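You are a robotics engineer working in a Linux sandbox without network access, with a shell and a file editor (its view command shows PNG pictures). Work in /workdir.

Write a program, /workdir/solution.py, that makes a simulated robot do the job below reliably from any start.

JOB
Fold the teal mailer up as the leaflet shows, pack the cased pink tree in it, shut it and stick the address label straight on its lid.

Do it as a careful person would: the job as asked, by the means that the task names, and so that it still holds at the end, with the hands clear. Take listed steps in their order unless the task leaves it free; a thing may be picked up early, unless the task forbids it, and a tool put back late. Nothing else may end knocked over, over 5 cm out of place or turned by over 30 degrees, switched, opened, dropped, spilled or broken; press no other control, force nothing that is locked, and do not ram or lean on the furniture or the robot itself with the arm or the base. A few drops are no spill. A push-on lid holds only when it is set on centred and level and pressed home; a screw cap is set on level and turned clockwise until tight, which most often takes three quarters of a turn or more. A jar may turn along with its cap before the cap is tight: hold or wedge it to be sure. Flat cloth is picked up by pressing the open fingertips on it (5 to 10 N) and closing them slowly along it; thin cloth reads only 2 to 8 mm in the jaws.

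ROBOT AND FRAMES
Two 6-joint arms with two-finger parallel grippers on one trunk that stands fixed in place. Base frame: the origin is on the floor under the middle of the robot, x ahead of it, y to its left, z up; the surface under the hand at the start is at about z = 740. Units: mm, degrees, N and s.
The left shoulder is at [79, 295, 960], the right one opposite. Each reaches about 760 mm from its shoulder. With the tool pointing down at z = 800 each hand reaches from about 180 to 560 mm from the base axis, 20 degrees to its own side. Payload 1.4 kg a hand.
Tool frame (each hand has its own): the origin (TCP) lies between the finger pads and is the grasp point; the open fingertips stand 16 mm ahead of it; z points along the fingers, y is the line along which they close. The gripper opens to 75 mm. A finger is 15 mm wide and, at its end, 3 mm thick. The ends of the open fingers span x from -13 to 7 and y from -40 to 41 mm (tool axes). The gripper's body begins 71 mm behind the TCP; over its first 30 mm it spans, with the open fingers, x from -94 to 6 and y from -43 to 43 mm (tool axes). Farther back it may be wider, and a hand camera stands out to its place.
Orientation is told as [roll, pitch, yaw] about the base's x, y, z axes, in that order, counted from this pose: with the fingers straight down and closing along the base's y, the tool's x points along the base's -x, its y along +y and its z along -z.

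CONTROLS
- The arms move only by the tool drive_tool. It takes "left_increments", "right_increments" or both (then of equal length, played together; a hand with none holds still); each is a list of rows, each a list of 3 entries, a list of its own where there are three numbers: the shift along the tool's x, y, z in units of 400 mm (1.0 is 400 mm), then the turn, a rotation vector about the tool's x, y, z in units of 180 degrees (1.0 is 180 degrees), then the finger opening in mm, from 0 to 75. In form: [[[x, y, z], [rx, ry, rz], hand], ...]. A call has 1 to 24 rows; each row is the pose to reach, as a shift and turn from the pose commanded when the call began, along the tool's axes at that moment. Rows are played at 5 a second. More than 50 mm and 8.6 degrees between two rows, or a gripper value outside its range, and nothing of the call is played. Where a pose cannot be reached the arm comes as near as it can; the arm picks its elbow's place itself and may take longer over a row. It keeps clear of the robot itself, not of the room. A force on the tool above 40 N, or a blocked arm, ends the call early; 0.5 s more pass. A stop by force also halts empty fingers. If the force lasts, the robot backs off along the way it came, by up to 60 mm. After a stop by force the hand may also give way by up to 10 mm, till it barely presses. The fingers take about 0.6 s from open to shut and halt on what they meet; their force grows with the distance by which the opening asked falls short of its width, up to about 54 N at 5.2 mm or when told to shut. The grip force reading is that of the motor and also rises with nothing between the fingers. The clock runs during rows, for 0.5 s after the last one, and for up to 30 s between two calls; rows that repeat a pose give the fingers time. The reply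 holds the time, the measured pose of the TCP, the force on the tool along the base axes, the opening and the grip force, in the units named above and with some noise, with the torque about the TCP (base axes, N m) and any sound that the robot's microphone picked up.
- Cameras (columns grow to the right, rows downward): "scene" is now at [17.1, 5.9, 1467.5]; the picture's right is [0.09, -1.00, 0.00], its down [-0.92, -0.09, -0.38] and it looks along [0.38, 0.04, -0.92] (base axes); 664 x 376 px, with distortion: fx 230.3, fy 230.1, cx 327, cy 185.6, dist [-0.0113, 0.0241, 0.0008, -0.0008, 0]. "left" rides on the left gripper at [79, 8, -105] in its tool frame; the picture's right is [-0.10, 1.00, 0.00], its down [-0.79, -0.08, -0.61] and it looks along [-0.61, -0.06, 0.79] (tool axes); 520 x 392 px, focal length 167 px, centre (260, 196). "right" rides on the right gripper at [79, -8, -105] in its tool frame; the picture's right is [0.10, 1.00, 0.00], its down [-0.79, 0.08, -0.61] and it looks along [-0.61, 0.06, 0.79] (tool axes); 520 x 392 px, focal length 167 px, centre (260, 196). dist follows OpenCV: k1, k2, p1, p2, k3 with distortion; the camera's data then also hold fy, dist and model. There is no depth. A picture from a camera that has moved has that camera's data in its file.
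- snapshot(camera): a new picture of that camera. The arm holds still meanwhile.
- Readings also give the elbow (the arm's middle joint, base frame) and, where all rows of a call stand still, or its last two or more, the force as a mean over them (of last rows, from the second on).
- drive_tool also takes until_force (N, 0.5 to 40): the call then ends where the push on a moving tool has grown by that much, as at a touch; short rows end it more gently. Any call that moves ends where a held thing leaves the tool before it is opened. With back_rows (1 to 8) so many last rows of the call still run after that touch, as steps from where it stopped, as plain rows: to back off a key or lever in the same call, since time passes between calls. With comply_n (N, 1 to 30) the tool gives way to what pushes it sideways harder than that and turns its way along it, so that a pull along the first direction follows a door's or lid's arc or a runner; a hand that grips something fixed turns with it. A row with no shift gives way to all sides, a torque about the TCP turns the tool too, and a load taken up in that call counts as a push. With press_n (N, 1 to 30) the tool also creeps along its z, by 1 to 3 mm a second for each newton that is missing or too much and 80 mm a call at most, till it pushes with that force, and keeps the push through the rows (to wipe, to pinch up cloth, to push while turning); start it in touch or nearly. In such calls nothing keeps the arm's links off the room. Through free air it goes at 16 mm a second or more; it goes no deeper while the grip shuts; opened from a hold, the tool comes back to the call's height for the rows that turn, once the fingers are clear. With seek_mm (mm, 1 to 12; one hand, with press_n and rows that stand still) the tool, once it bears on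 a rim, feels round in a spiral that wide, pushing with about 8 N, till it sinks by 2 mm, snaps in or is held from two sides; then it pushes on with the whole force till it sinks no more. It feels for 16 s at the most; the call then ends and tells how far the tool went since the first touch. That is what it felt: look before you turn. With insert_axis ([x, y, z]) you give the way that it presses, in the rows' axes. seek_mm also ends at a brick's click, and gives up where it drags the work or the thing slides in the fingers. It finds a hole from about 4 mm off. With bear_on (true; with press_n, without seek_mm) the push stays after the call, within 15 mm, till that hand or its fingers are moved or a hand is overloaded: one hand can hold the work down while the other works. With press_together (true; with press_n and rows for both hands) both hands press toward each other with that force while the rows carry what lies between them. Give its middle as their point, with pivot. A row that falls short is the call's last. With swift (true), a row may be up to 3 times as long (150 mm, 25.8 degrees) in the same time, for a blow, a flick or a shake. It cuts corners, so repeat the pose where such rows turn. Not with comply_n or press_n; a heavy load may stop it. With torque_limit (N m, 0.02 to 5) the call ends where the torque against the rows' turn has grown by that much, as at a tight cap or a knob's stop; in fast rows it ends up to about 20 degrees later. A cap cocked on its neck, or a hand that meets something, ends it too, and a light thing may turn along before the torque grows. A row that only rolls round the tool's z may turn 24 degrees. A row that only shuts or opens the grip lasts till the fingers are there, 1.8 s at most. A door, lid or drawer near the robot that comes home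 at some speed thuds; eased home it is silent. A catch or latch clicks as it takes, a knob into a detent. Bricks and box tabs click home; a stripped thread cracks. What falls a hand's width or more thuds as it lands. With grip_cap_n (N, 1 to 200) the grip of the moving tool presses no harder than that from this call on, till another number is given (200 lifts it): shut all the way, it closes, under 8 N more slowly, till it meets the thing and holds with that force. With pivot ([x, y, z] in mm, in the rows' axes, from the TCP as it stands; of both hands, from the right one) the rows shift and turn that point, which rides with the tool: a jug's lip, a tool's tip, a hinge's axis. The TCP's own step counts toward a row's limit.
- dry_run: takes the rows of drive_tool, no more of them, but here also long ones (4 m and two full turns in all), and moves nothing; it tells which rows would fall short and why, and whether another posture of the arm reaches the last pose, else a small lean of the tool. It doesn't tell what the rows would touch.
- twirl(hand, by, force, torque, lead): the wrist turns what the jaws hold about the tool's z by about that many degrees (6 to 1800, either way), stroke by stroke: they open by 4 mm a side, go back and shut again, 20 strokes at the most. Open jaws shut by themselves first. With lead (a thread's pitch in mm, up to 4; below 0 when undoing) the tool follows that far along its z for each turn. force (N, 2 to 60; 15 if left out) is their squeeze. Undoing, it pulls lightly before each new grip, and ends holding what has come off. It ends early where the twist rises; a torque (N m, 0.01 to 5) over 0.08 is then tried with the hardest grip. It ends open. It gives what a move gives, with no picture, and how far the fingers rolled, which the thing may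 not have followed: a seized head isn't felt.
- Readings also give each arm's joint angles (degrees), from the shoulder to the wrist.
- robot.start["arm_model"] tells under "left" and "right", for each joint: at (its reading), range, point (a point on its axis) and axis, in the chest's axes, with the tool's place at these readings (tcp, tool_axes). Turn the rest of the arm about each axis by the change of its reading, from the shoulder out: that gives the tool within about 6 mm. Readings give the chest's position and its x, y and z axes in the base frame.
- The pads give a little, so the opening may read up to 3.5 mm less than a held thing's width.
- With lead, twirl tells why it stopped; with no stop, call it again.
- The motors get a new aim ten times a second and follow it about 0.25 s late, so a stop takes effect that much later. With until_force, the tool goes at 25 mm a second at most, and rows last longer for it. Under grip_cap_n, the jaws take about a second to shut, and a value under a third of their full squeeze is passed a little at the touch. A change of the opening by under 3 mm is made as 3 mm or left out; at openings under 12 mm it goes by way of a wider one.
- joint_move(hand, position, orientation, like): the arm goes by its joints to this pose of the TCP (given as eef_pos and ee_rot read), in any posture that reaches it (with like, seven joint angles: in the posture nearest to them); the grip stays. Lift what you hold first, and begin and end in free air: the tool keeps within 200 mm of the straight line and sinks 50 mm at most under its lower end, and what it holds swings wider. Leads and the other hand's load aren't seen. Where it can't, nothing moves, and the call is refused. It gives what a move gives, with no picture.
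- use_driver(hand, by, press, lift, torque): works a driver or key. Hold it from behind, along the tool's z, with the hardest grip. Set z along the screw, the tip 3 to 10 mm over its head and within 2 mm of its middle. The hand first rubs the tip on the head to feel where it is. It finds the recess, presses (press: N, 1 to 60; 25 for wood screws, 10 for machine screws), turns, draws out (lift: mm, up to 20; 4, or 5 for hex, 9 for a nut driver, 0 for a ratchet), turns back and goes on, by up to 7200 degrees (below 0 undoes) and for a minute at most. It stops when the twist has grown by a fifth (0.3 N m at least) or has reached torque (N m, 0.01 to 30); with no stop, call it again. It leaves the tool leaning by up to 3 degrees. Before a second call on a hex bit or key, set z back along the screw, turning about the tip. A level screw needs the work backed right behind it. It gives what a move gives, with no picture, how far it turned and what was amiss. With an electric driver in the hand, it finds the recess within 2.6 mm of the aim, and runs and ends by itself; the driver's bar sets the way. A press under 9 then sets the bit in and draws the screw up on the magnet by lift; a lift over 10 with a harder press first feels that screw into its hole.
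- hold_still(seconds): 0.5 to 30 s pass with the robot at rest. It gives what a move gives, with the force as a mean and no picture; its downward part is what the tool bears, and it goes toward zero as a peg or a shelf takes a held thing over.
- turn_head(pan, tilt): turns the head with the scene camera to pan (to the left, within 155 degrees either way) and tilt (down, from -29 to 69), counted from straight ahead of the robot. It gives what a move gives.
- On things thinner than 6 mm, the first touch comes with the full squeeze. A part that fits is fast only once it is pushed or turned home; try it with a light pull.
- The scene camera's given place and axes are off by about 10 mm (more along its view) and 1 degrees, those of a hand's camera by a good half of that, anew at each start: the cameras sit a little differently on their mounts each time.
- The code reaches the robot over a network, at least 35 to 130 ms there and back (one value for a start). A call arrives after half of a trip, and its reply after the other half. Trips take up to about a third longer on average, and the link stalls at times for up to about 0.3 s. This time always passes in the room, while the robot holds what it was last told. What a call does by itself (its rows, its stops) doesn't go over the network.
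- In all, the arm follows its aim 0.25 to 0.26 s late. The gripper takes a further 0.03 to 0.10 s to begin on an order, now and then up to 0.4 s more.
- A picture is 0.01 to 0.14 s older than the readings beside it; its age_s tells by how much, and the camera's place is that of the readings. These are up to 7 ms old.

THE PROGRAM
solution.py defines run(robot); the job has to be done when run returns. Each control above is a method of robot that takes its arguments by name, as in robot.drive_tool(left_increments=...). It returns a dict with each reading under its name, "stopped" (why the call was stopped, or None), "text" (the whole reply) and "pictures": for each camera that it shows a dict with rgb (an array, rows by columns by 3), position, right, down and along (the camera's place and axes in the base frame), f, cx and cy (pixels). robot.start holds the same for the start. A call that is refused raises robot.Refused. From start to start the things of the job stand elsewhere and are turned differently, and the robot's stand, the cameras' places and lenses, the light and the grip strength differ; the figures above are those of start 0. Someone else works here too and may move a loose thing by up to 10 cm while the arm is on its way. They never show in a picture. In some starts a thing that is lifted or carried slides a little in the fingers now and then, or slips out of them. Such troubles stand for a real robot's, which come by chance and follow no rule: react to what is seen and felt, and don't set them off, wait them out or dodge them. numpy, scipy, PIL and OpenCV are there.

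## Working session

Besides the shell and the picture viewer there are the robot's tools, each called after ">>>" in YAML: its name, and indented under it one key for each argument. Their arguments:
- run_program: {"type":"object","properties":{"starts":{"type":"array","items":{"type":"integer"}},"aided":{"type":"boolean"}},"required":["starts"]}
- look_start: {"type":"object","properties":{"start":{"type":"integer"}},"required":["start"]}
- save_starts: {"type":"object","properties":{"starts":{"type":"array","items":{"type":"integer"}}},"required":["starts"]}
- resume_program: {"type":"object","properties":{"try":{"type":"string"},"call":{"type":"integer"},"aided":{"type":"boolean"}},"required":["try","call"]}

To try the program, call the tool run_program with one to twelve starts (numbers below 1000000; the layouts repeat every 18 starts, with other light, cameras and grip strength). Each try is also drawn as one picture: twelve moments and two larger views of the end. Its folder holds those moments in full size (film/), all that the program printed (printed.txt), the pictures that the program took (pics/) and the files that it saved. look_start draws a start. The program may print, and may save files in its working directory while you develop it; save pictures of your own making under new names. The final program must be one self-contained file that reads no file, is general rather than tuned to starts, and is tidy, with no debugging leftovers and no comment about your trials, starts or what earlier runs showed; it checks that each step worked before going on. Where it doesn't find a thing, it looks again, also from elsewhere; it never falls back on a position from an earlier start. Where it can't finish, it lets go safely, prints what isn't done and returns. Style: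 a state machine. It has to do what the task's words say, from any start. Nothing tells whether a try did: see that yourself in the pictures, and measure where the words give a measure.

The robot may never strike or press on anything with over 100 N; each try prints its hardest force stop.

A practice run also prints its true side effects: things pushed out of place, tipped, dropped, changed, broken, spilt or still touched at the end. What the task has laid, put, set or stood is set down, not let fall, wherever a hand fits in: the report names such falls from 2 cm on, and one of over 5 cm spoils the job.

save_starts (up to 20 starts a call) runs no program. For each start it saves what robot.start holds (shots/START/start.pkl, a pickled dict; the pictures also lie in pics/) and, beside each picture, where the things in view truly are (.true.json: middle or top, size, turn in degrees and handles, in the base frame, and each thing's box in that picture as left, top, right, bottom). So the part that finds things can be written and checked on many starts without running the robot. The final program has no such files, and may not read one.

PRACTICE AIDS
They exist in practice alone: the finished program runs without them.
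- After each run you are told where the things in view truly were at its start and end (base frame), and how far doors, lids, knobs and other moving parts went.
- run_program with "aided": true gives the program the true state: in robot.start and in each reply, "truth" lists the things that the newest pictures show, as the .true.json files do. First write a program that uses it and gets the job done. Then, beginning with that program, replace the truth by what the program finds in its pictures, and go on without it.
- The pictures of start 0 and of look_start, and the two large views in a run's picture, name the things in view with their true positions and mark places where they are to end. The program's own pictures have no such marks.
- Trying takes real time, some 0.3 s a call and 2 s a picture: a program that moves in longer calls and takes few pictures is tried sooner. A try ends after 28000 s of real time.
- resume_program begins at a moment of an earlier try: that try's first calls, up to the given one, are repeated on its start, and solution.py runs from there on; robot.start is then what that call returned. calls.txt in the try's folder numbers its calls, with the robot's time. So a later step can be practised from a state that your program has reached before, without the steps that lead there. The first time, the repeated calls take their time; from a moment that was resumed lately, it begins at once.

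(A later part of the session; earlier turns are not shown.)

View /workdir/runs/120_start216/film.png

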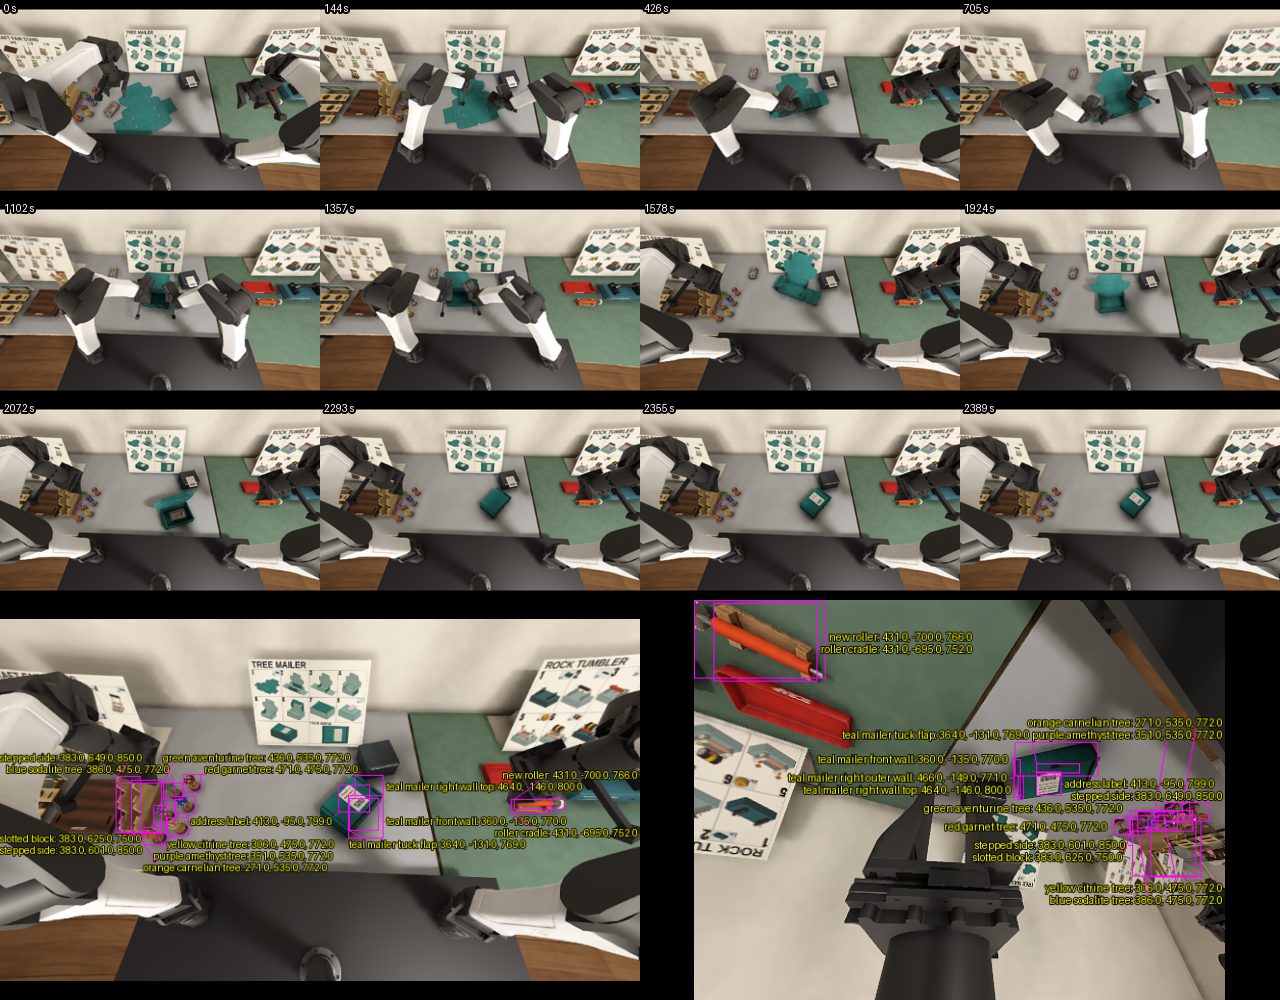

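View /workdir/runs/120_start218/film.png

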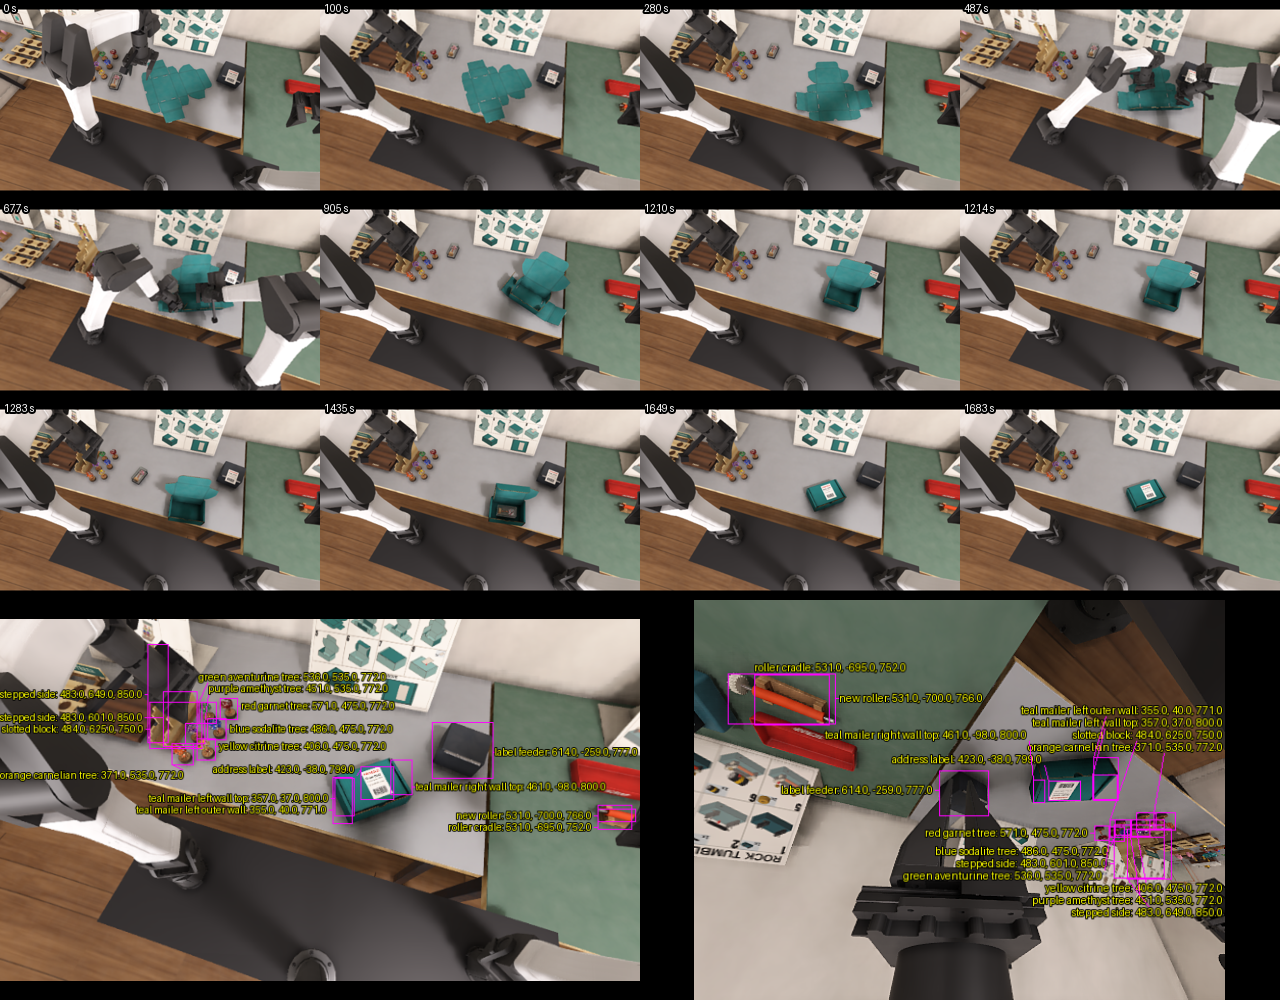

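View /workdir/runs/120_start220/film.png

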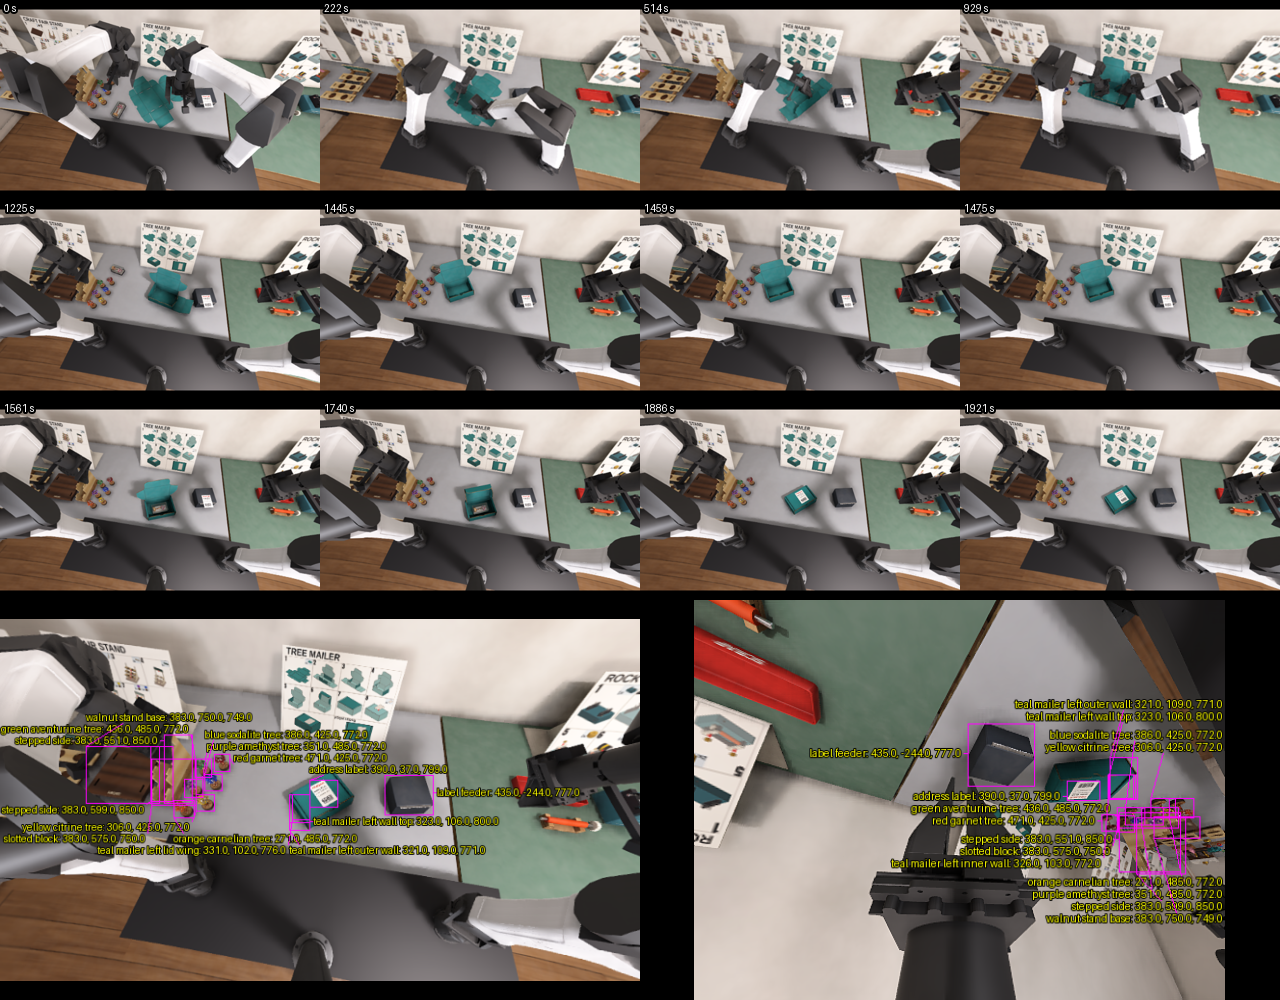

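View /workdir/runs/120_start221/film.png

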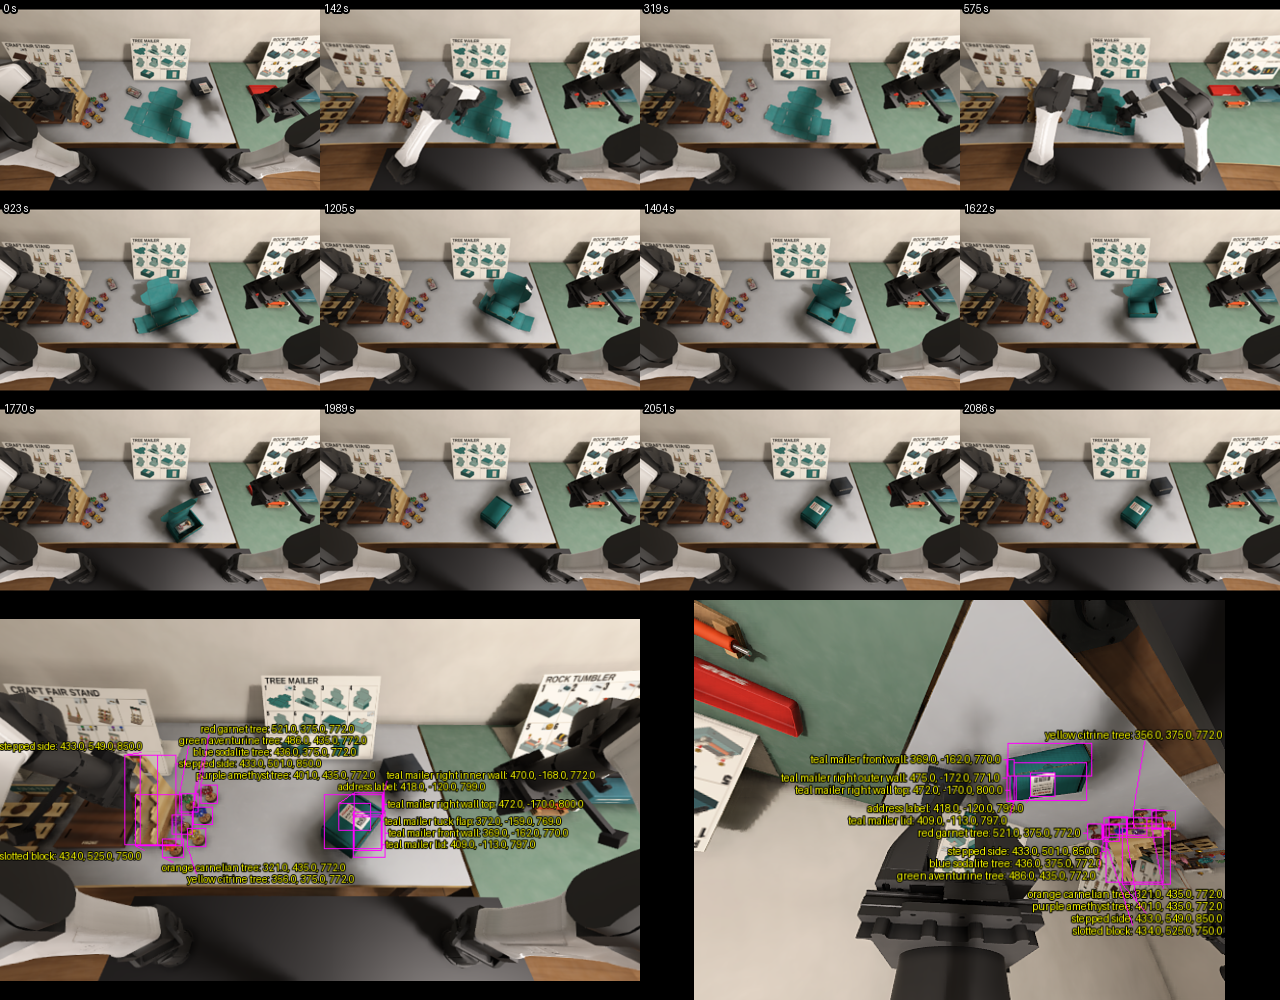

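>>> run_program:
  starts: [225,226,228,229]

```text
start 225: the program ran to its end; ended at 1904 s after 1108 calls; force stops 0; side effects: none; picture: runs/121_start225/film.png
truly, at the start (base frame, mm): teal mailer middle [308.0, -2.0, 741.0], turned -71.0 degrees; cased pink tree middle [478.0, 314.0, 760.0], turned 134.0 degrees; teal mailer inside top [311.0, -1.0, 743.0], turned -71.0 degrees; address label middle [460.0, -307.0, 815.0], turned -102.0 degrees; teal mailer left outer wall middle [269.0, 109.0, 741.0], turned to -0.0 degrees (shut 90.0, open 0.0); teal mailer left back ear middle [353.0, 131.0, 741.0], turned to 0.0 degrees (shut 90.0, open 0.0); teal mailer left wall top middle [259.0, 140.0, 741.0], turned to 0.0 degrees (shut 90.0, open 0.0); teal mailer left inner wall middle [248.0, 170.0, 741.0], turned to 0.0 degrees (shut 90.0, open 0.0); teal mailer left front ear middle [189.0, 75.0, 741.0], turned to -0.0 degrees (shut 90.0, open 0.0); teal mailer back wall middle [391.0, 27.0, 741.0], turned to -0.0 degrees (shut 90.0, open 0.0); teal mailer left lid wing middle [442.0, 148.0, 741.0], turned to 0.0 degrees (shut 90.0, open 0.0); teal mailer front wall middle [225.0, -31.0, 741.0], turned to 0.0 degrees (shut 90.0, open 0.0); teal mailer lid middle [472.0, 55.0, 741.0], turned to -0.0 degrees (shut 90.0, open 0.0); teal mailer right back ear middle [426.0, -79.0, 741.0], turned to 0.0 degrees (shut 90.0, open 0.0); teal mailer right outer wall middle [346.0, -113.0, 741.0], turned to -0.0 degrees (shut 90.0, open 0.0); teal mailer tuck flap middle [551.0, 82.0, 741.0], turned to -0.0 degrees (shut 90.0, open 0.0)
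truly, at the end (base frame, mm): address label middle [433.0, -85.0, 799.0], turned -50.0 degrees; yellow citrine tree middle [306.0, 425.0, 772.0], turned -90.0 degrees; orange carnelian tree middle [271.0, 485.0, 772.0], turned -90.0 degrees; purple amethyst tree middle [351.0, 485.0, 772.0], turned -90.0 degrees; blue sodalite tree middle [386.0, 425.0, 772.0], turned -90.0 degrees; stepped side middle [383.0, 551.0, 850.0], turned -90.0 degrees; green aventurine tree middle [436.0, 485.0, 772.0], turned -90.0 degrees; stepped side middle [383.0, 599.0, 850.0], turned -90.0 degrees; red garnet tree middle [471.0, 425.0, 772.0], turned -90.0 degrees; slotted block middle [384.0, 575.0, 750.0], turned -90.0 degrees; label feeder middle [499.0, -315.0, 777.0], turned -102.0 degrees; teal mailer right wall top middle [472.0, -138.0, 800.0], turned to 80.3 degrees (shut 90.0, open 0.0); teal mailer front wall middle [371.0, -112.0, 770.0], turned to 89.5 degrees (shut 90.0, open 0.0); teal mailer tuck flap middle [375.0, -109.0, 769.0], turned to 84.1 degrees (shut 90.0, open 0.0); teal mailer right outer wall middle [474.0, -140.0, 771.0], turned to 89.6 degrees (shut 90.0, open 0.0); teal mailer right inner wall middle [469.0, -135.0, 772.0], turned to 98.9 degrees (shut 90.0, open 0.0)
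truly, parts that move: teal mailer left outer wall turns from 90 (shut) to 0 (open) degrees: -0 at the start, -0.1 to 90.5 on the way, 89.6 at the end; teal mailer left back ear turns from 90 (shut) to 0 (open) degrees: 0 at the start, 0 to 134.2 on the way, 89.5 at the end; teal mailer left wall top turns from 90 (shut) to 0 (open) degrees: 0 at the start, -0.3 to 104 on the way, 79.4 at the end; teal mailer left inner wall turns from 90 (shut) to 0 (open) degrees: 0 at the start, 0 to 112.9 on the way, 99.8 at the end; teal mailer left front ear turns from 90 (shut) to 0 (open) degrees: -0 at the start, -15 to 140.5 on the way, 89.5 at the end; teal mailer back wall turns from 90 (shut) to 0 (open) degrees: -0 at the start, -0 to 92.1 on the way, 87.3 at the end; teal mailer left lid wing turns from 90 (shut) to 0 (open) degrees: 0 at the start, -3 to 158.1 on the way, 90.4 at the end; teal mailer front wall turns from 90 (shut) to 0 (open) degrees: 0 at the start, 0 to 143.5 on the way, 89.5 at the end
crease the front wall: a move ended early: out of reach
crease the back wall: a move ended early: stopped in row 5 (right hand): the arm was blocked; the commanded pose is now the measured one
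fold in the left front ear: no free way for the left hand
fold in the left front ear: no free way for the left hand
close the left side: the side is jammed
pack the tree: there is no place where the hands can do it
pack the tree: there is no place where the hands can do it
The mailer is folded, packed, shut and labelled.

start 226: the program ran to its end; ended at 1704 s after 976 calls; force stops 0; side effects: none; picture: runs/121_start226/film.png
truly, at the start (base frame, mm): teal mailer middle [387.0, -41.0, 741.0], turned -67.0 degrees; cased pink tree middle [461.0, 225.0, 760.0], turned -138.0 degrees; teal mailer inside top [391.0, -39.0, 743.0], turned -67.0 degrees; address label middle [425.0, -353.0, 815.0], turned -96.0 degrees; orange carnelian tree middle [271.0, 435.0, 772.0], turned -90.0 degrees; yellow citrine tree middle [306.0, 375.0, 772.0], turned -90.0 degrees; purple amethyst tree middle [351.0, 435.0, 772.0], turned -90.0 degrees; stepped side middle [383.0, 501.0, 850.0], turned -90.0 degrees; blue sodalite tree middle [386.0, 375.0, 772.0], turned -90.0 degrees; stepped side middle [383.0, 549.0, 850.0], turned -90.0 degrees; green aventurine tree middle [436.0, 435.0, 772.0], turned -90.0 degrees; slotted block middle [384.0, 525.0, 750.0], turned -90.0 degrees; red garnet tree middle [471.0, 375.0, 772.0], turned -90.0 degrees; teal mailer front wall middle [307.0, -76.0, 741.0], turned to 0.0 degrees (shut 90.0, open 0.0); teal mailer right front ear middle [352.0, -177.0, 741.0], turned to -0.0 degrees (shut 90.0, open 0.0); teal mailer right outer wall middle [434.0, -148.0, 741.0], turned to -0.0 degrees (shut 90.0, open 0.0)
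truly, at the end (base frame, mm): address label middle [406.0, 18.0, 798.0], turned -49.0 degrees; orange carnelian tree middle [271.0, 435.0, 772.0], turned -90.0 degrees; stepped side middle [383.0, 501.0, 850.0], turned -90.0 degrees; purple amethyst tree middle [351.0, 435.0, 772.0], turned -90.0 degrees; yellow citrine tree middle [306.0, 375.0, 772.0], turned -90.0 degrees; blue sodalite tree middle [386.0, 375.0, 772.0], turned -90.0 degrees; stepped side middle [383.0, 549.0, 850.0], turned -90.0 degrees; green aventurine tree middle [436.0, 435.0, 772.0], turned -90.0 degrees; label feeder middle [465.0, -358.0, 777.0], turned -96.0 degrees; slotted block middle [384.0, 525.0, 750.0], turned -90.0 degrees; red garnet tree middle [471.0, 375.0, 772.0], turned -90.0 degrees; walnut stand base middle [383.0, 700.0, 749.0], turned -90.0 degrees; teal mailer left wall top middle [338.0, 92.0, 800.0], turned to 79.5 degrees (shut 90.0, open 0.0); teal mailer left outer wall middle [336.0, 94.0, 771.0], turned to 89.6 degrees (shut 90.0, open 0.0); teal mailer left lid wing middle [349.0, 91.0, 775.0], turned to 89.0 degrees (shut 90.0, open 0.0); teal mailer left inner wall middle [341.0, 89.0, 772.0], turned to 99.7 degrees (shut 90.0, open 0.0)
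truly, parts that move: teal mailer front wall turns from 90 (shut) to 0 (open) degrees: 0 at the start, 0 to 141.9 on the way, 89.3 at the end; teal mailer right front ear turns from 90 (shut) to 0 (open) degrees: -0 at the start, -11.7 to 130.6 on the way, 89.5 at the end; teal mailer right outer wall turns from 90 (shut) to 0 (open) degrees: -0 at the start, -0.1 to 90.5 on the way, 89.6 at the end; teal mailer right wall top turns from 90 (shut) to 0 (open) degrees: 0 at the start, -0.1 to 93.4 on the way, 79.7 at the end; teal mailer left front ear turns from 90 (shut) to 0 (open) degrees: -0 at the start, -11.7 to 139 on the way, 89.5 at the end; teal mailer right inner wall turns from 90 (shut) to 0 (open) degrees: 0 at the start, 0 to 113.2 on the way, 99.5 at the end; teal mailer left inner wall turns from 90 (shut) to 0 (open) degrees: 0 at the start, 0 to 115 on the way, 99.7 at the end; teal mailer back wall turns from 90 (shut) to 0 (open) degrees: -0 at the start, -0 to 91.3 on the way, 83.5 at the end
The mailer is folded, packed, shut and labelled.

start 228: the program ran to its end; ended at 2030 s after 1171 calls; force stops 0; side effects: none; picture: runs/121_start228/film.png
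truly, at the start (base frame, mm): teal mailer middle [362.0, 139.0, 741.0], turned -105.0 degrees; cased pink tree middle [374.0, 405.0, 760.0], turned -164.0 degrees; teal mailer inside top [366.0, 138.0, 743.0], turned -105.0 degrees; address label middle [383.0, -198.0, 815.0], turned -103.0 degrees; teal mailer right inner wall middle [315.0, -37.0, 741.0], turned to 0.0 degrees (shut 90.0, open 0.0); teal mailer right wall top middle [323.0, -6.0, 741.0], turned to 0.0 degrees (shut 90.0, open 0.0); teal mailer right outer wall middle [332.0, 25.0, 741.0], turned to -0.0 degrees (shut 90.0, open 0.0); teal mailer right front ear middle [250.0, 54.0, 741.0], turned to -0.0 degrees (shut 90.0, open 0.0); teal mailer right back ear middle [417.0, 9.0, 741.0], turned to 0.0 degrees (shut 90.0, open 0.0); teal mailer left front ear middle [308.0, 269.0, 741.0], turned to -0.0 degrees (shut 90.0, open 0.0); teal mailer front wall middle [278.0, 162.0, 741.0], turned to 0.0 degrees (shut 90.0, open 0.0); teal mailer left inner wall middle [410.0, 314.0, 741.0], turned to 0.0 degrees (shut 90.0, open 0.0); teal mailer left wall top middle [402.0, 283.0, 741.0], turned to 0.0 degrees (shut 90.0, open 0.0); teal mailer left outer wall middle [393.0, 252.0, 741.0], turned to -0.0 degrees (shut 90.0, open 0.0); yellow citrine tree middle [306.0, 525.0, 772.0], turned -90.0 degrees; blue sodalite tree middle [386.0, 525.0, 772.0], turned -90.0 degrees
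truly, at the end (base frame, mm): address label middle [467.0, 103.0, 798.0], turned -87.0 degrees; yellow citrine tree middle [306.0, 525.0, 772.0], turned -90.0 degrees; blue sodalite tree middle [386.0, 525.0, 772.0], turned -90.0 degrees; orange carnelian tree middle [271.0, 585.0, 772.0], turned -90.0 degrees; purple amethyst tree middle [351.0, 585.0, 772.0], turned -90.0 degrees; red garnet tree middle [471.0, 525.0, 772.0], turned -90.0 degrees; green aventurine tree middle [436.0, 585.0, 772.0], turned -90.0 degrees; stepped side middle [383.0, 651.0, 850.0], turned -90.0 degrees; label feeder middle [422.0, -207.0, 777.0], turned -103.0 degrees; teal mailer left wall top middle [457.0, 204.0, 800.0], turned to 80.2 degrees (shut 90.0, open 0.0); stepped side middle [383.0, 699.0, 850.0], turned -90.0 degrees; new roller middle [431.0, -650.0, 766.0], turned -90.0 degrees; teal mailer left outer wall middle [456.0, 207.0, 771.0], turned to 89.6 degrees (shut 90.0, open 0.0); roller cradle middle [431.0, -645.0, 752.0], turned -90.0 degrees; teal mailer left inner wall middle [457.0, 200.0, 772.0], turned to 99.0 degrees (shut 90.0, open 0.0); slotted block middle [383.0, 675.0, 750.0], turned -90.0 degrees
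truly, parts that move: teal mailer right inner wall turns from 90 (shut) to 0 (open) degrees: 0 at the start, -0.2 to 108.6 on the way, 98.3 at the end; teal mailer right wall top turns from 90 (shut) to 0 (open) degrees: 0 at the start, 0 to 100.2 on the way, 80.9 at the end; teal mailer right outer wall turns from 90 (shut) to 0 (open) degrees: -0 at the start, -0.3 to 90.5 on the way, 89.6 at the end; teal mailer right front ear turns from 90 (shut) to 0 (open) degrees: -0 at the start, -19.1 to 132 on the way, 89.5 at the end; teal mailer right back ear turns from 90 (shut) to 0 (open) degrees: 0 at the start, 0 to 137.1 on the way, 89.5 at the end; teal mailer left front ear turns from 90 (shut) to 0 (open) degrees: -0 at the start, -19.1 to 140 on the way, 89.5 at the end; teal mailer front wall turns from 90 (shut) to 0 (open) degrees: 0 at the start, 0 to 144.8 on the way, 90 at the end; teal mailer left inner wall turns from 90 (shut) to 0 (open) degrees: 0 at the start, 0 to 110.2 on the way, 99 at the end
fold in the left front ear: no free way for the left hand
fold in the left front ear: no free way for the left hand
pack the tree: there is no place where the hands can do it
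pack the tree: there is no place where the hands can do it
pack the tree: there is no place where the hands can do it
pack the tree: the case is not where it was
bend the left wing: no hand can move the mailer
bend the right wing: no hand can move the mailer
The mailer is folded, packed, shut and labelled.

start 229: the program ran to its end; ended at 1918 s after 937 calls; force stops 0; side effects: none; picture: runs/121_start229/film.png
truly, at the start (base frame, mm): teal mailer middle [325.0, -19.0, 741.0], turned -81.0 degrees; cased pink tree middle [364.0, 259.0, 760.0], turned -135.0 degrees; teal mailer inside top [329.0, -18.0, 743.0], turned -81.0 degrees; address label middle [397.0, -340.0, 815.0], turned -90.0 degrees; teal mailer right outer wall middle [344.0, -135.0, 741.0], turned to -0.0 degrees (shut 90.0, open 0.0); teal mailer right front ear middle [257.0, -142.0, 741.0], turned to -0.0 degrees (shut 90.0, open 0.0); teal mailer right wall top middle [349.0, -166.0, 741.0], turned to 0.0 degrees (shut 90.0, open 0.0); teal mailer right inner wall middle [354.0, -198.0, 741.0], turned to 0.0 degrees (shut 90.0, open 0.0); teal mailer left wall top middle [300.0, 129.0, 741.0], turned to 0.0 degrees (shut 90.0, open 0.0); teal mailer left outer wall middle [306.0, 97.0, 741.0], turned to -0.0 degrees (shut 90.0, open 0.0); teal mailer front wall middle [238.0, -33.0, 741.0], turned to 0.0 degrees (shut 90.0, open 0.0); teal mailer right back ear middle [428.0, -114.0, 741.0], turned to 0.0 degrees (shut 90.0, open 0.0); teal mailer left inner wall middle [295.0, 161.0, 741.0], turned to 0.0 degrees (shut 90.0, open 0.0); teal mailer left back ear middle [392.0, 105.0, 741.0], turned to 0.0 degrees (shut 90.0, open 0.0); teal mailer left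 front ear middle [221.0, 77.0, 741.0], turned to -0.0 degrees (shut 90.0, open 0.0); teal mailer back wall middle [412.0, -4.0, 741.0], turned to -0.0 degrees (shut 90.0, open 0.0)
truly, at the end (base frame, mm): teal mailer middle [451.0, 69.0, 800.0], turned 28.0 degrees; cased pink tree middle [664.0, 411.0, 760.0], turned 168.0 degrees; teal mailer inside top [450.0, 71.0, 796.0], turned 28.0 degrees; address label middle [397.0, -340.0, 815.0], turned -90.0 degrees; stepped side middle [383.0, 501.0, 850.0], turned -90.0 degrees; purple amethyst tree middle [351.0, 435.0, 772.0], turned -90.0 degrees; orange carnelian tree middle [271.0, 435.0, 772.0], turned -90.0 degrees; yellow citrine tree middle [306.0, 375.0, 772.0], turned -90.0 degrees; blue sodalite tree middle [386.0, 375.0, 772.0], turned -90.0 degrees; stepped side middle [383.0, 549.0, 850.0], turned -90.0 degrees; green aventurine tree middle [436.0, 435.0, 772.0], turned -90.0 degrees; label feeder middle [437.0, -340.0, 777.0], turned -90.0 degrees; red garnet tree middle [471.0, 375.0, 772.0], turned -90.0 degrees; slotted block middle [384.0, 525.0, 750.0], turned -90.0 degrees; teal mailer tuck flap middle [355.0, 249.0, 742.0], turned to 0.1 degrees (shut 90.0, open 0.0); teal mailer right lid wing middle [480.0, 223.0, 744.0], turned to 4.9 degrees (shut 90.0, open 0.0)
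truly, parts that move: teal mailer right outer wall turns from 90 (shut) to 0 (open) degrees: -0 at the start, -0.1 to 90.5 on the way, 89.6 at the end; teal mailer right front ear turns from 90 (shut) to 0 (open) degrees: -0 at the start, -14.3 to 139.2 on the way, 89.5 at the end; teal mailer right wall top turns from 90 (shut) to 0 (open) degrees: 0 at the start, -0.1 to 94.9 on the way, 80.5 at the end; teal mailer right inner wall turns from 90 (shut) to 0 (open) degrees: 0 at the start, -0.1 to 114.1 on the way, 98.7 at the end; teal mailer left wall top turns from 90 (shut) to 0 (open) degrees: 0 at the start, -0.1 to 95.3 on the way, 79.8 at the end; teal mailer left outer wall turns from 90 (shut) to 0 (open) degrees: -0 at the start, -0.1 to 90.5 on the way, 89.6 at the end; teal mailer front wall turns from 90 (shut) to 0 (open) degrees: 0 at the start, 0 to 143.2 on the way, 88 at the end; teal mailer right back ear turns from 90 (shut) to 0 (open) degrees: 0 at the start, 0 to 136 on the way, 89.5 at the end
close the right side: a move ended early: out of reach
close the right side: the mailer is not to be made out
close the right side: the fingers have missed the card
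close the right side: the mailer is not as it should be
close the right side: the mailer is not as it should be
close the right side: the mailer is not as it should be
close the right side: the mailer is not as it should be
close the right side: the fingers have missed the card
close the right side: the mailer is not as it should be
close the right side: the mailer is not as it should be
close the right side: the mailer is not as it should be
close the right side: the mailer is not as it should be
Not done: close the right side; press the right side home; pack the tree; bend the tuck flap; bend the left wing; bend the right wing; line the mailer up; shut the lid; take the label; lay the label on the lid; press the label down
```

View /workdir/runs/121_start229/film.png

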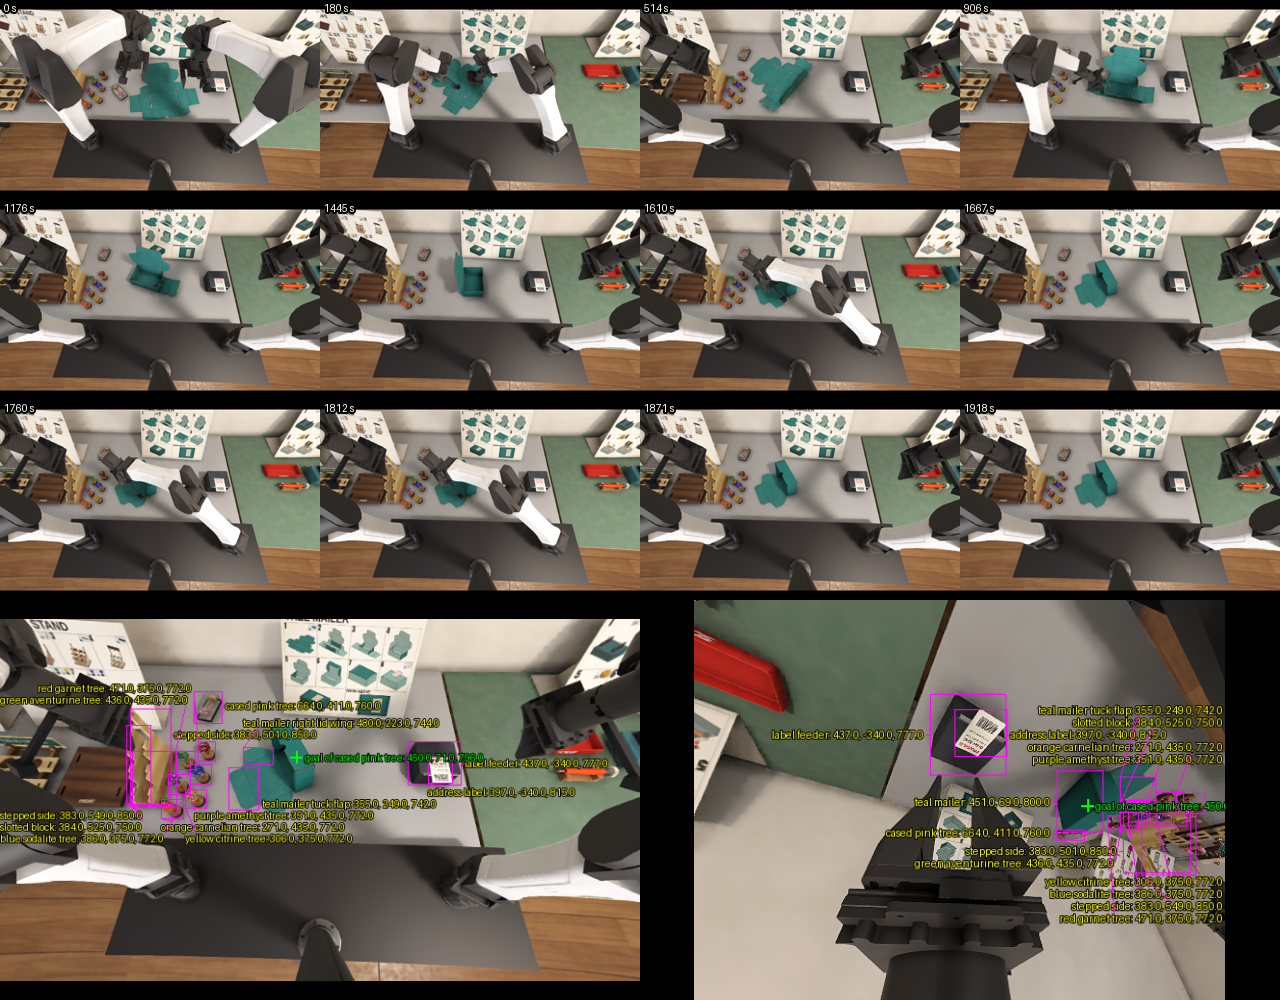

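View /workdir/runs/121_start228/film.png

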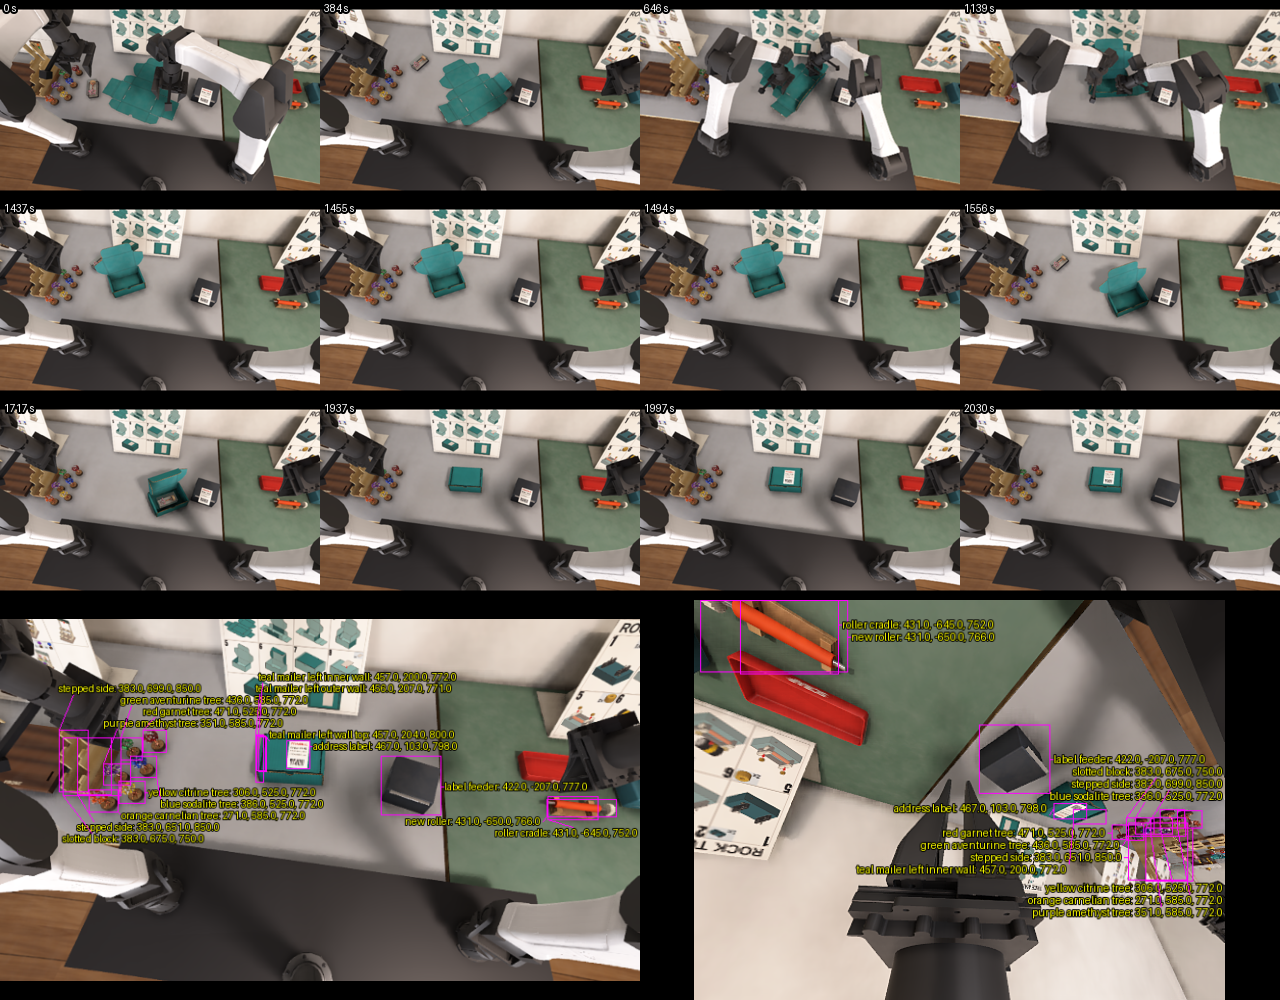

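```bash
cd /workdir; ls runs/121_start229; ls runs/121_start229/pics | wc -l; ls runs/121_start229/pics | tail -80 | tr '\n' ' '; tail -5 runs/121_start229/calls.txt | cut -c1-300
```

```text
calls.txt
film
film.png
pics
printed.txt
solution.py
472
914_right.json 914_right.png 915_scene.json 915_scene.png 918_scene.json 918_scene.png 919_left.json 919_left.png 920_right.json 920_right.png 923_right.json 923_right.png 924_scene.json 924_scene.png 926_right.json 926_right.png 927_scene.json 927_scene.png 937_scene.json 937_scene.png 938_left.json 938_left.png 939_right.json 939_right.png 943_right.json 943_right.png 944_scene.json 944_scene.png 946_right.json 946_right.png 947_scene.json 947_scene.png 950_scene.json 950_scene.png 951_left.json 951_left.png 952_right.json 952_right.png 955_right.json 955_right.png 956_scene.json 956_scene.png 958_right.json 958_right.png 959_scene.json 959_scene.png 962_scene.json 962_scene.png 963_left.json 963_left.png 964_right.json 964_right.png 967_right.json 967_right.png 968_scene.json 968_scene.png 970_right.json 970_right.png 971_scene.json 971_scene.png 974_scene.json 974_scene.png 975_left.json 975_left.png 976_right.json 976_right.png 979_right.json 979_right.png 980_scene.json 980_scene.png 982_right.json 982_right.png 983_scene.json 983_scene.png 986_scene.json 986_scene.png 987_left.json 987_left.png 988_right.json 988_right.png 933 1916.8 s drive_tool
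934 1918.0 s drive_tool
935 1918.0 s snapshot
936 1918.1 s snapshot
937 1918.2 s snapshot
```

```bash
cd /workdir; awk '$2>1150 && $2<1680' runs/121_start229/calls.txt | awk '{printf "%s:%s:%s  ", $1,$2,substr($4,1,5)} END{print ""}' | fold -w 200; ls runs/121_start229/pics/*.png | sed 's/.*\///' | awk -F_ '$1>700 && $1<915' | tr '\n' ' '
```

```text
656:1152.1:drive  657:1153.7:drive  658:1155.3:drive  659:1157.3:drive  660:1158.7:drive  661:1160.0:drive  662:1163.0:drive  663:1163.1:snaps  664:1168.1:drive  665:1169.1:drive  666:1170.5:drive  66
7:1171.6:drive  668:1176.2:drive  669:1176.2:snaps  670:1176.3:snaps  671:1176.4:snaps  672:1187.8:drive  673:1189.0:drive  674:1189.1:snaps  675:1191.1:drive  676:1193.0:drive  677:1194.2:drive  678:
1196.0:drive  679:1199.3:drive  680:1200.3:drive  681:1201.3:drive  682:1202.2:drive  683:1203.2:drive  684:1204.0:drive  685:1205.3:drive  686:1206.5:drive  687:1210.2:drive  688:1210.3:snaps  689:12
10.4:snaps  690:1210.5:snaps  691:1214.5:drive  692:1214.5:snaps  693:1216.0:drive  694:1217.0:drive  695:1219.0:drive  696:1219.9:drive  697:1221.9:drive  698:1222.7:drive  699:1223.7:drive  700:1227
.9:drive  701:1229.3:drive  702:1229.3:snaps  703:1230.5:drive  704:1231.5:drive  705:1232.5:drive  706:1233.4:drive  707:1233.5:snaps  708:1235.7:drive  709:1236.8:drive  710:1238.2:drive  711:1243.4
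:drive  712:1253.9:hold_  713:1255.9:drive  714:1257.1:drive  715:1258.0:drive  716:1259.0:drive  717:1260.4:drive  718:1261.5:drive  719:1263.3:drive  720:1264.9:drive  721:1266.3:drive  722:1266.3:s
naps  723:1272.8:drive  724:1273.7:drive  725:1275.0:drive  726:1276.2:drive  727:1279.5:drive  728:1279.6:snaps  729:1279.7:snaps  730:1279.8:snaps  731:1290.7:drive  732:1290.8:snaps  733:1293.2:dri
ve  734:1295.2:drive  735:1296.1:drive  736:1297.9:drive  737:1298.7:drive  738:1299.6:drive  739:1303.8:drive  740:1305.4:drive  741:1305.5:snaps  742:1306.8:drive  743:1307.8:drive  744:1309.5:drive
  745:1310.5:drive  746:1311.6:drive  747:1313.2:drive  748:1314.4:drive  749:1315.5:drive  750:1316.7:drive  751:1317.9:drive  752:1319.1:drive  753:1320.3:drive  754:1321.6:drive  755:1323.8:drive  
756:1325.8:drive  757:1327.1:drive  758:1328.3:drive  759:1329.8:drive  760:1331.0:drive  761:1332.3:drive  762:1333.7:drive  763:1334.9:drive  764:1337.2:drive  765:1339.6:drive  766:1341.2:drive  76
7:1343.0:drive  768:1344.9:drive  769:1345.7:drive  770:1347.1:drive  771:1349.4:drive  772:1352.8:drive  773:1354.0:drive  774:1354.8:drive  775:1356.2:drive  776:1358.5:drive  777:1364.0:drive  778:
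1365.4:drive  779:1366.8:drive  780:1366.8:snaps  781:1367.0:snaps  782:1367.0:snaps  783:1397.1:drive  784:1402.1:drive  785:1402.2:snaps  786:1403.8:snaps  787:1405.6:drive  788:1406.6:drive  789:14
07.5:drive  790:1408.5:drive  791:1409.5:drive  792:1411.4:drive  793:1412.4:drive  794:1414.5:drive  795:1418.2:drive  796:1419.2:drive  797:1420.2:drive  798:1421.1:drive  799:1422.1:drive  800:1423
.4:drive  801:1424.7:drive  802:1425.9:drive  803:1430.1:drive  804:1430.2:snaps  805:1430.3:snaps  806:1430.3:snaps  807:1444.8:snaps  808:1444.9:snaps  809:1445.0:snaps  810:1471.5:drive  811:1471.5
:snaps  812:1473.6:snaps  813:1476.0:drive  814:1477.0:drive  815:1479.0:drive  816:1480.1:drive  817:1481.7:drive  818:1482.5:drive  819:1483.7:drive  820:1486.0:drive  821:1491.7:drive  822:1492.9:d
rive  823:1492.9:snaps  824:1493.0:snaps  825:1493.1:snaps  826:1518.1:drive  827:1519.3:drive  828:1519.3:snaps  829:1520.2:snaps  830:1524.7:drive  831:1524.8:snaps  832:1524.9:snaps  833:1525.0:sna
ps  834:1553.5:drive  835:1554.5:drive  836:1555.9:drive  837:1555.9:snaps  838:1558.0:snaps  839:1562.3:drive  840:1562.3:snaps  841:1564.0:snaps  842:1571.3:drive  843:1572.7:drive  844:1572.8:snaps
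  845:1572.9:snaps  846:1573.0:snaps  847:1601.8:drive  848:1601.9:snaps  849:1603.4:snaps  850:1608.3:drive  851:1608.3:snaps  852:1610.1:snaps  853:1617.8:drive  854:1618.8:drive  855:1618.8:snaps  
856:1618.9:snaps  857:1619.0:snaps  858:1648.5:drive  859:1649.2:drive  860:1649.3:snaps  861:1651.0:snaps  862:1655.7:drive  863:1655.8:snaps  864:1657.8:snaps  865:1665.6:drive  866:1667.2:drive  86
7:1667.2:snaps  868:1667.3:snaps  869:1667.4:snaps  
712_left.png 718_scene.png 719_left.png 720_right.png 723_left.png 737_scene.png 738_left.png 739_right.png 741_left.png 751_right.png 756_right.png 771_right.png 778_scene.png 779_left.png 780_right.png 782_left.png 791_right.png 831_scene.png 832_left.png 833_right.png 836_right.png 837_scene.png 855_scene.png 856_left.png 857_right.png 858_scene.png 859_left.png 860_right.png 862_right.png 863_scene.png 874_scene.png 875_left.png 876_right.png 879_left.png 880_scene.png 882_scene.png 883_left.png 884_right.png 888_right.png 889_scene.png 891_right.png 892_scene.png 895_scene.png 896_left.png 897_right.png 899_right.png 900_scene.png 902_right.png 903_scene.png 906_scene.png 907_left.png 908_right.png 911_right.png 912_scene.png 914_right.png 
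```

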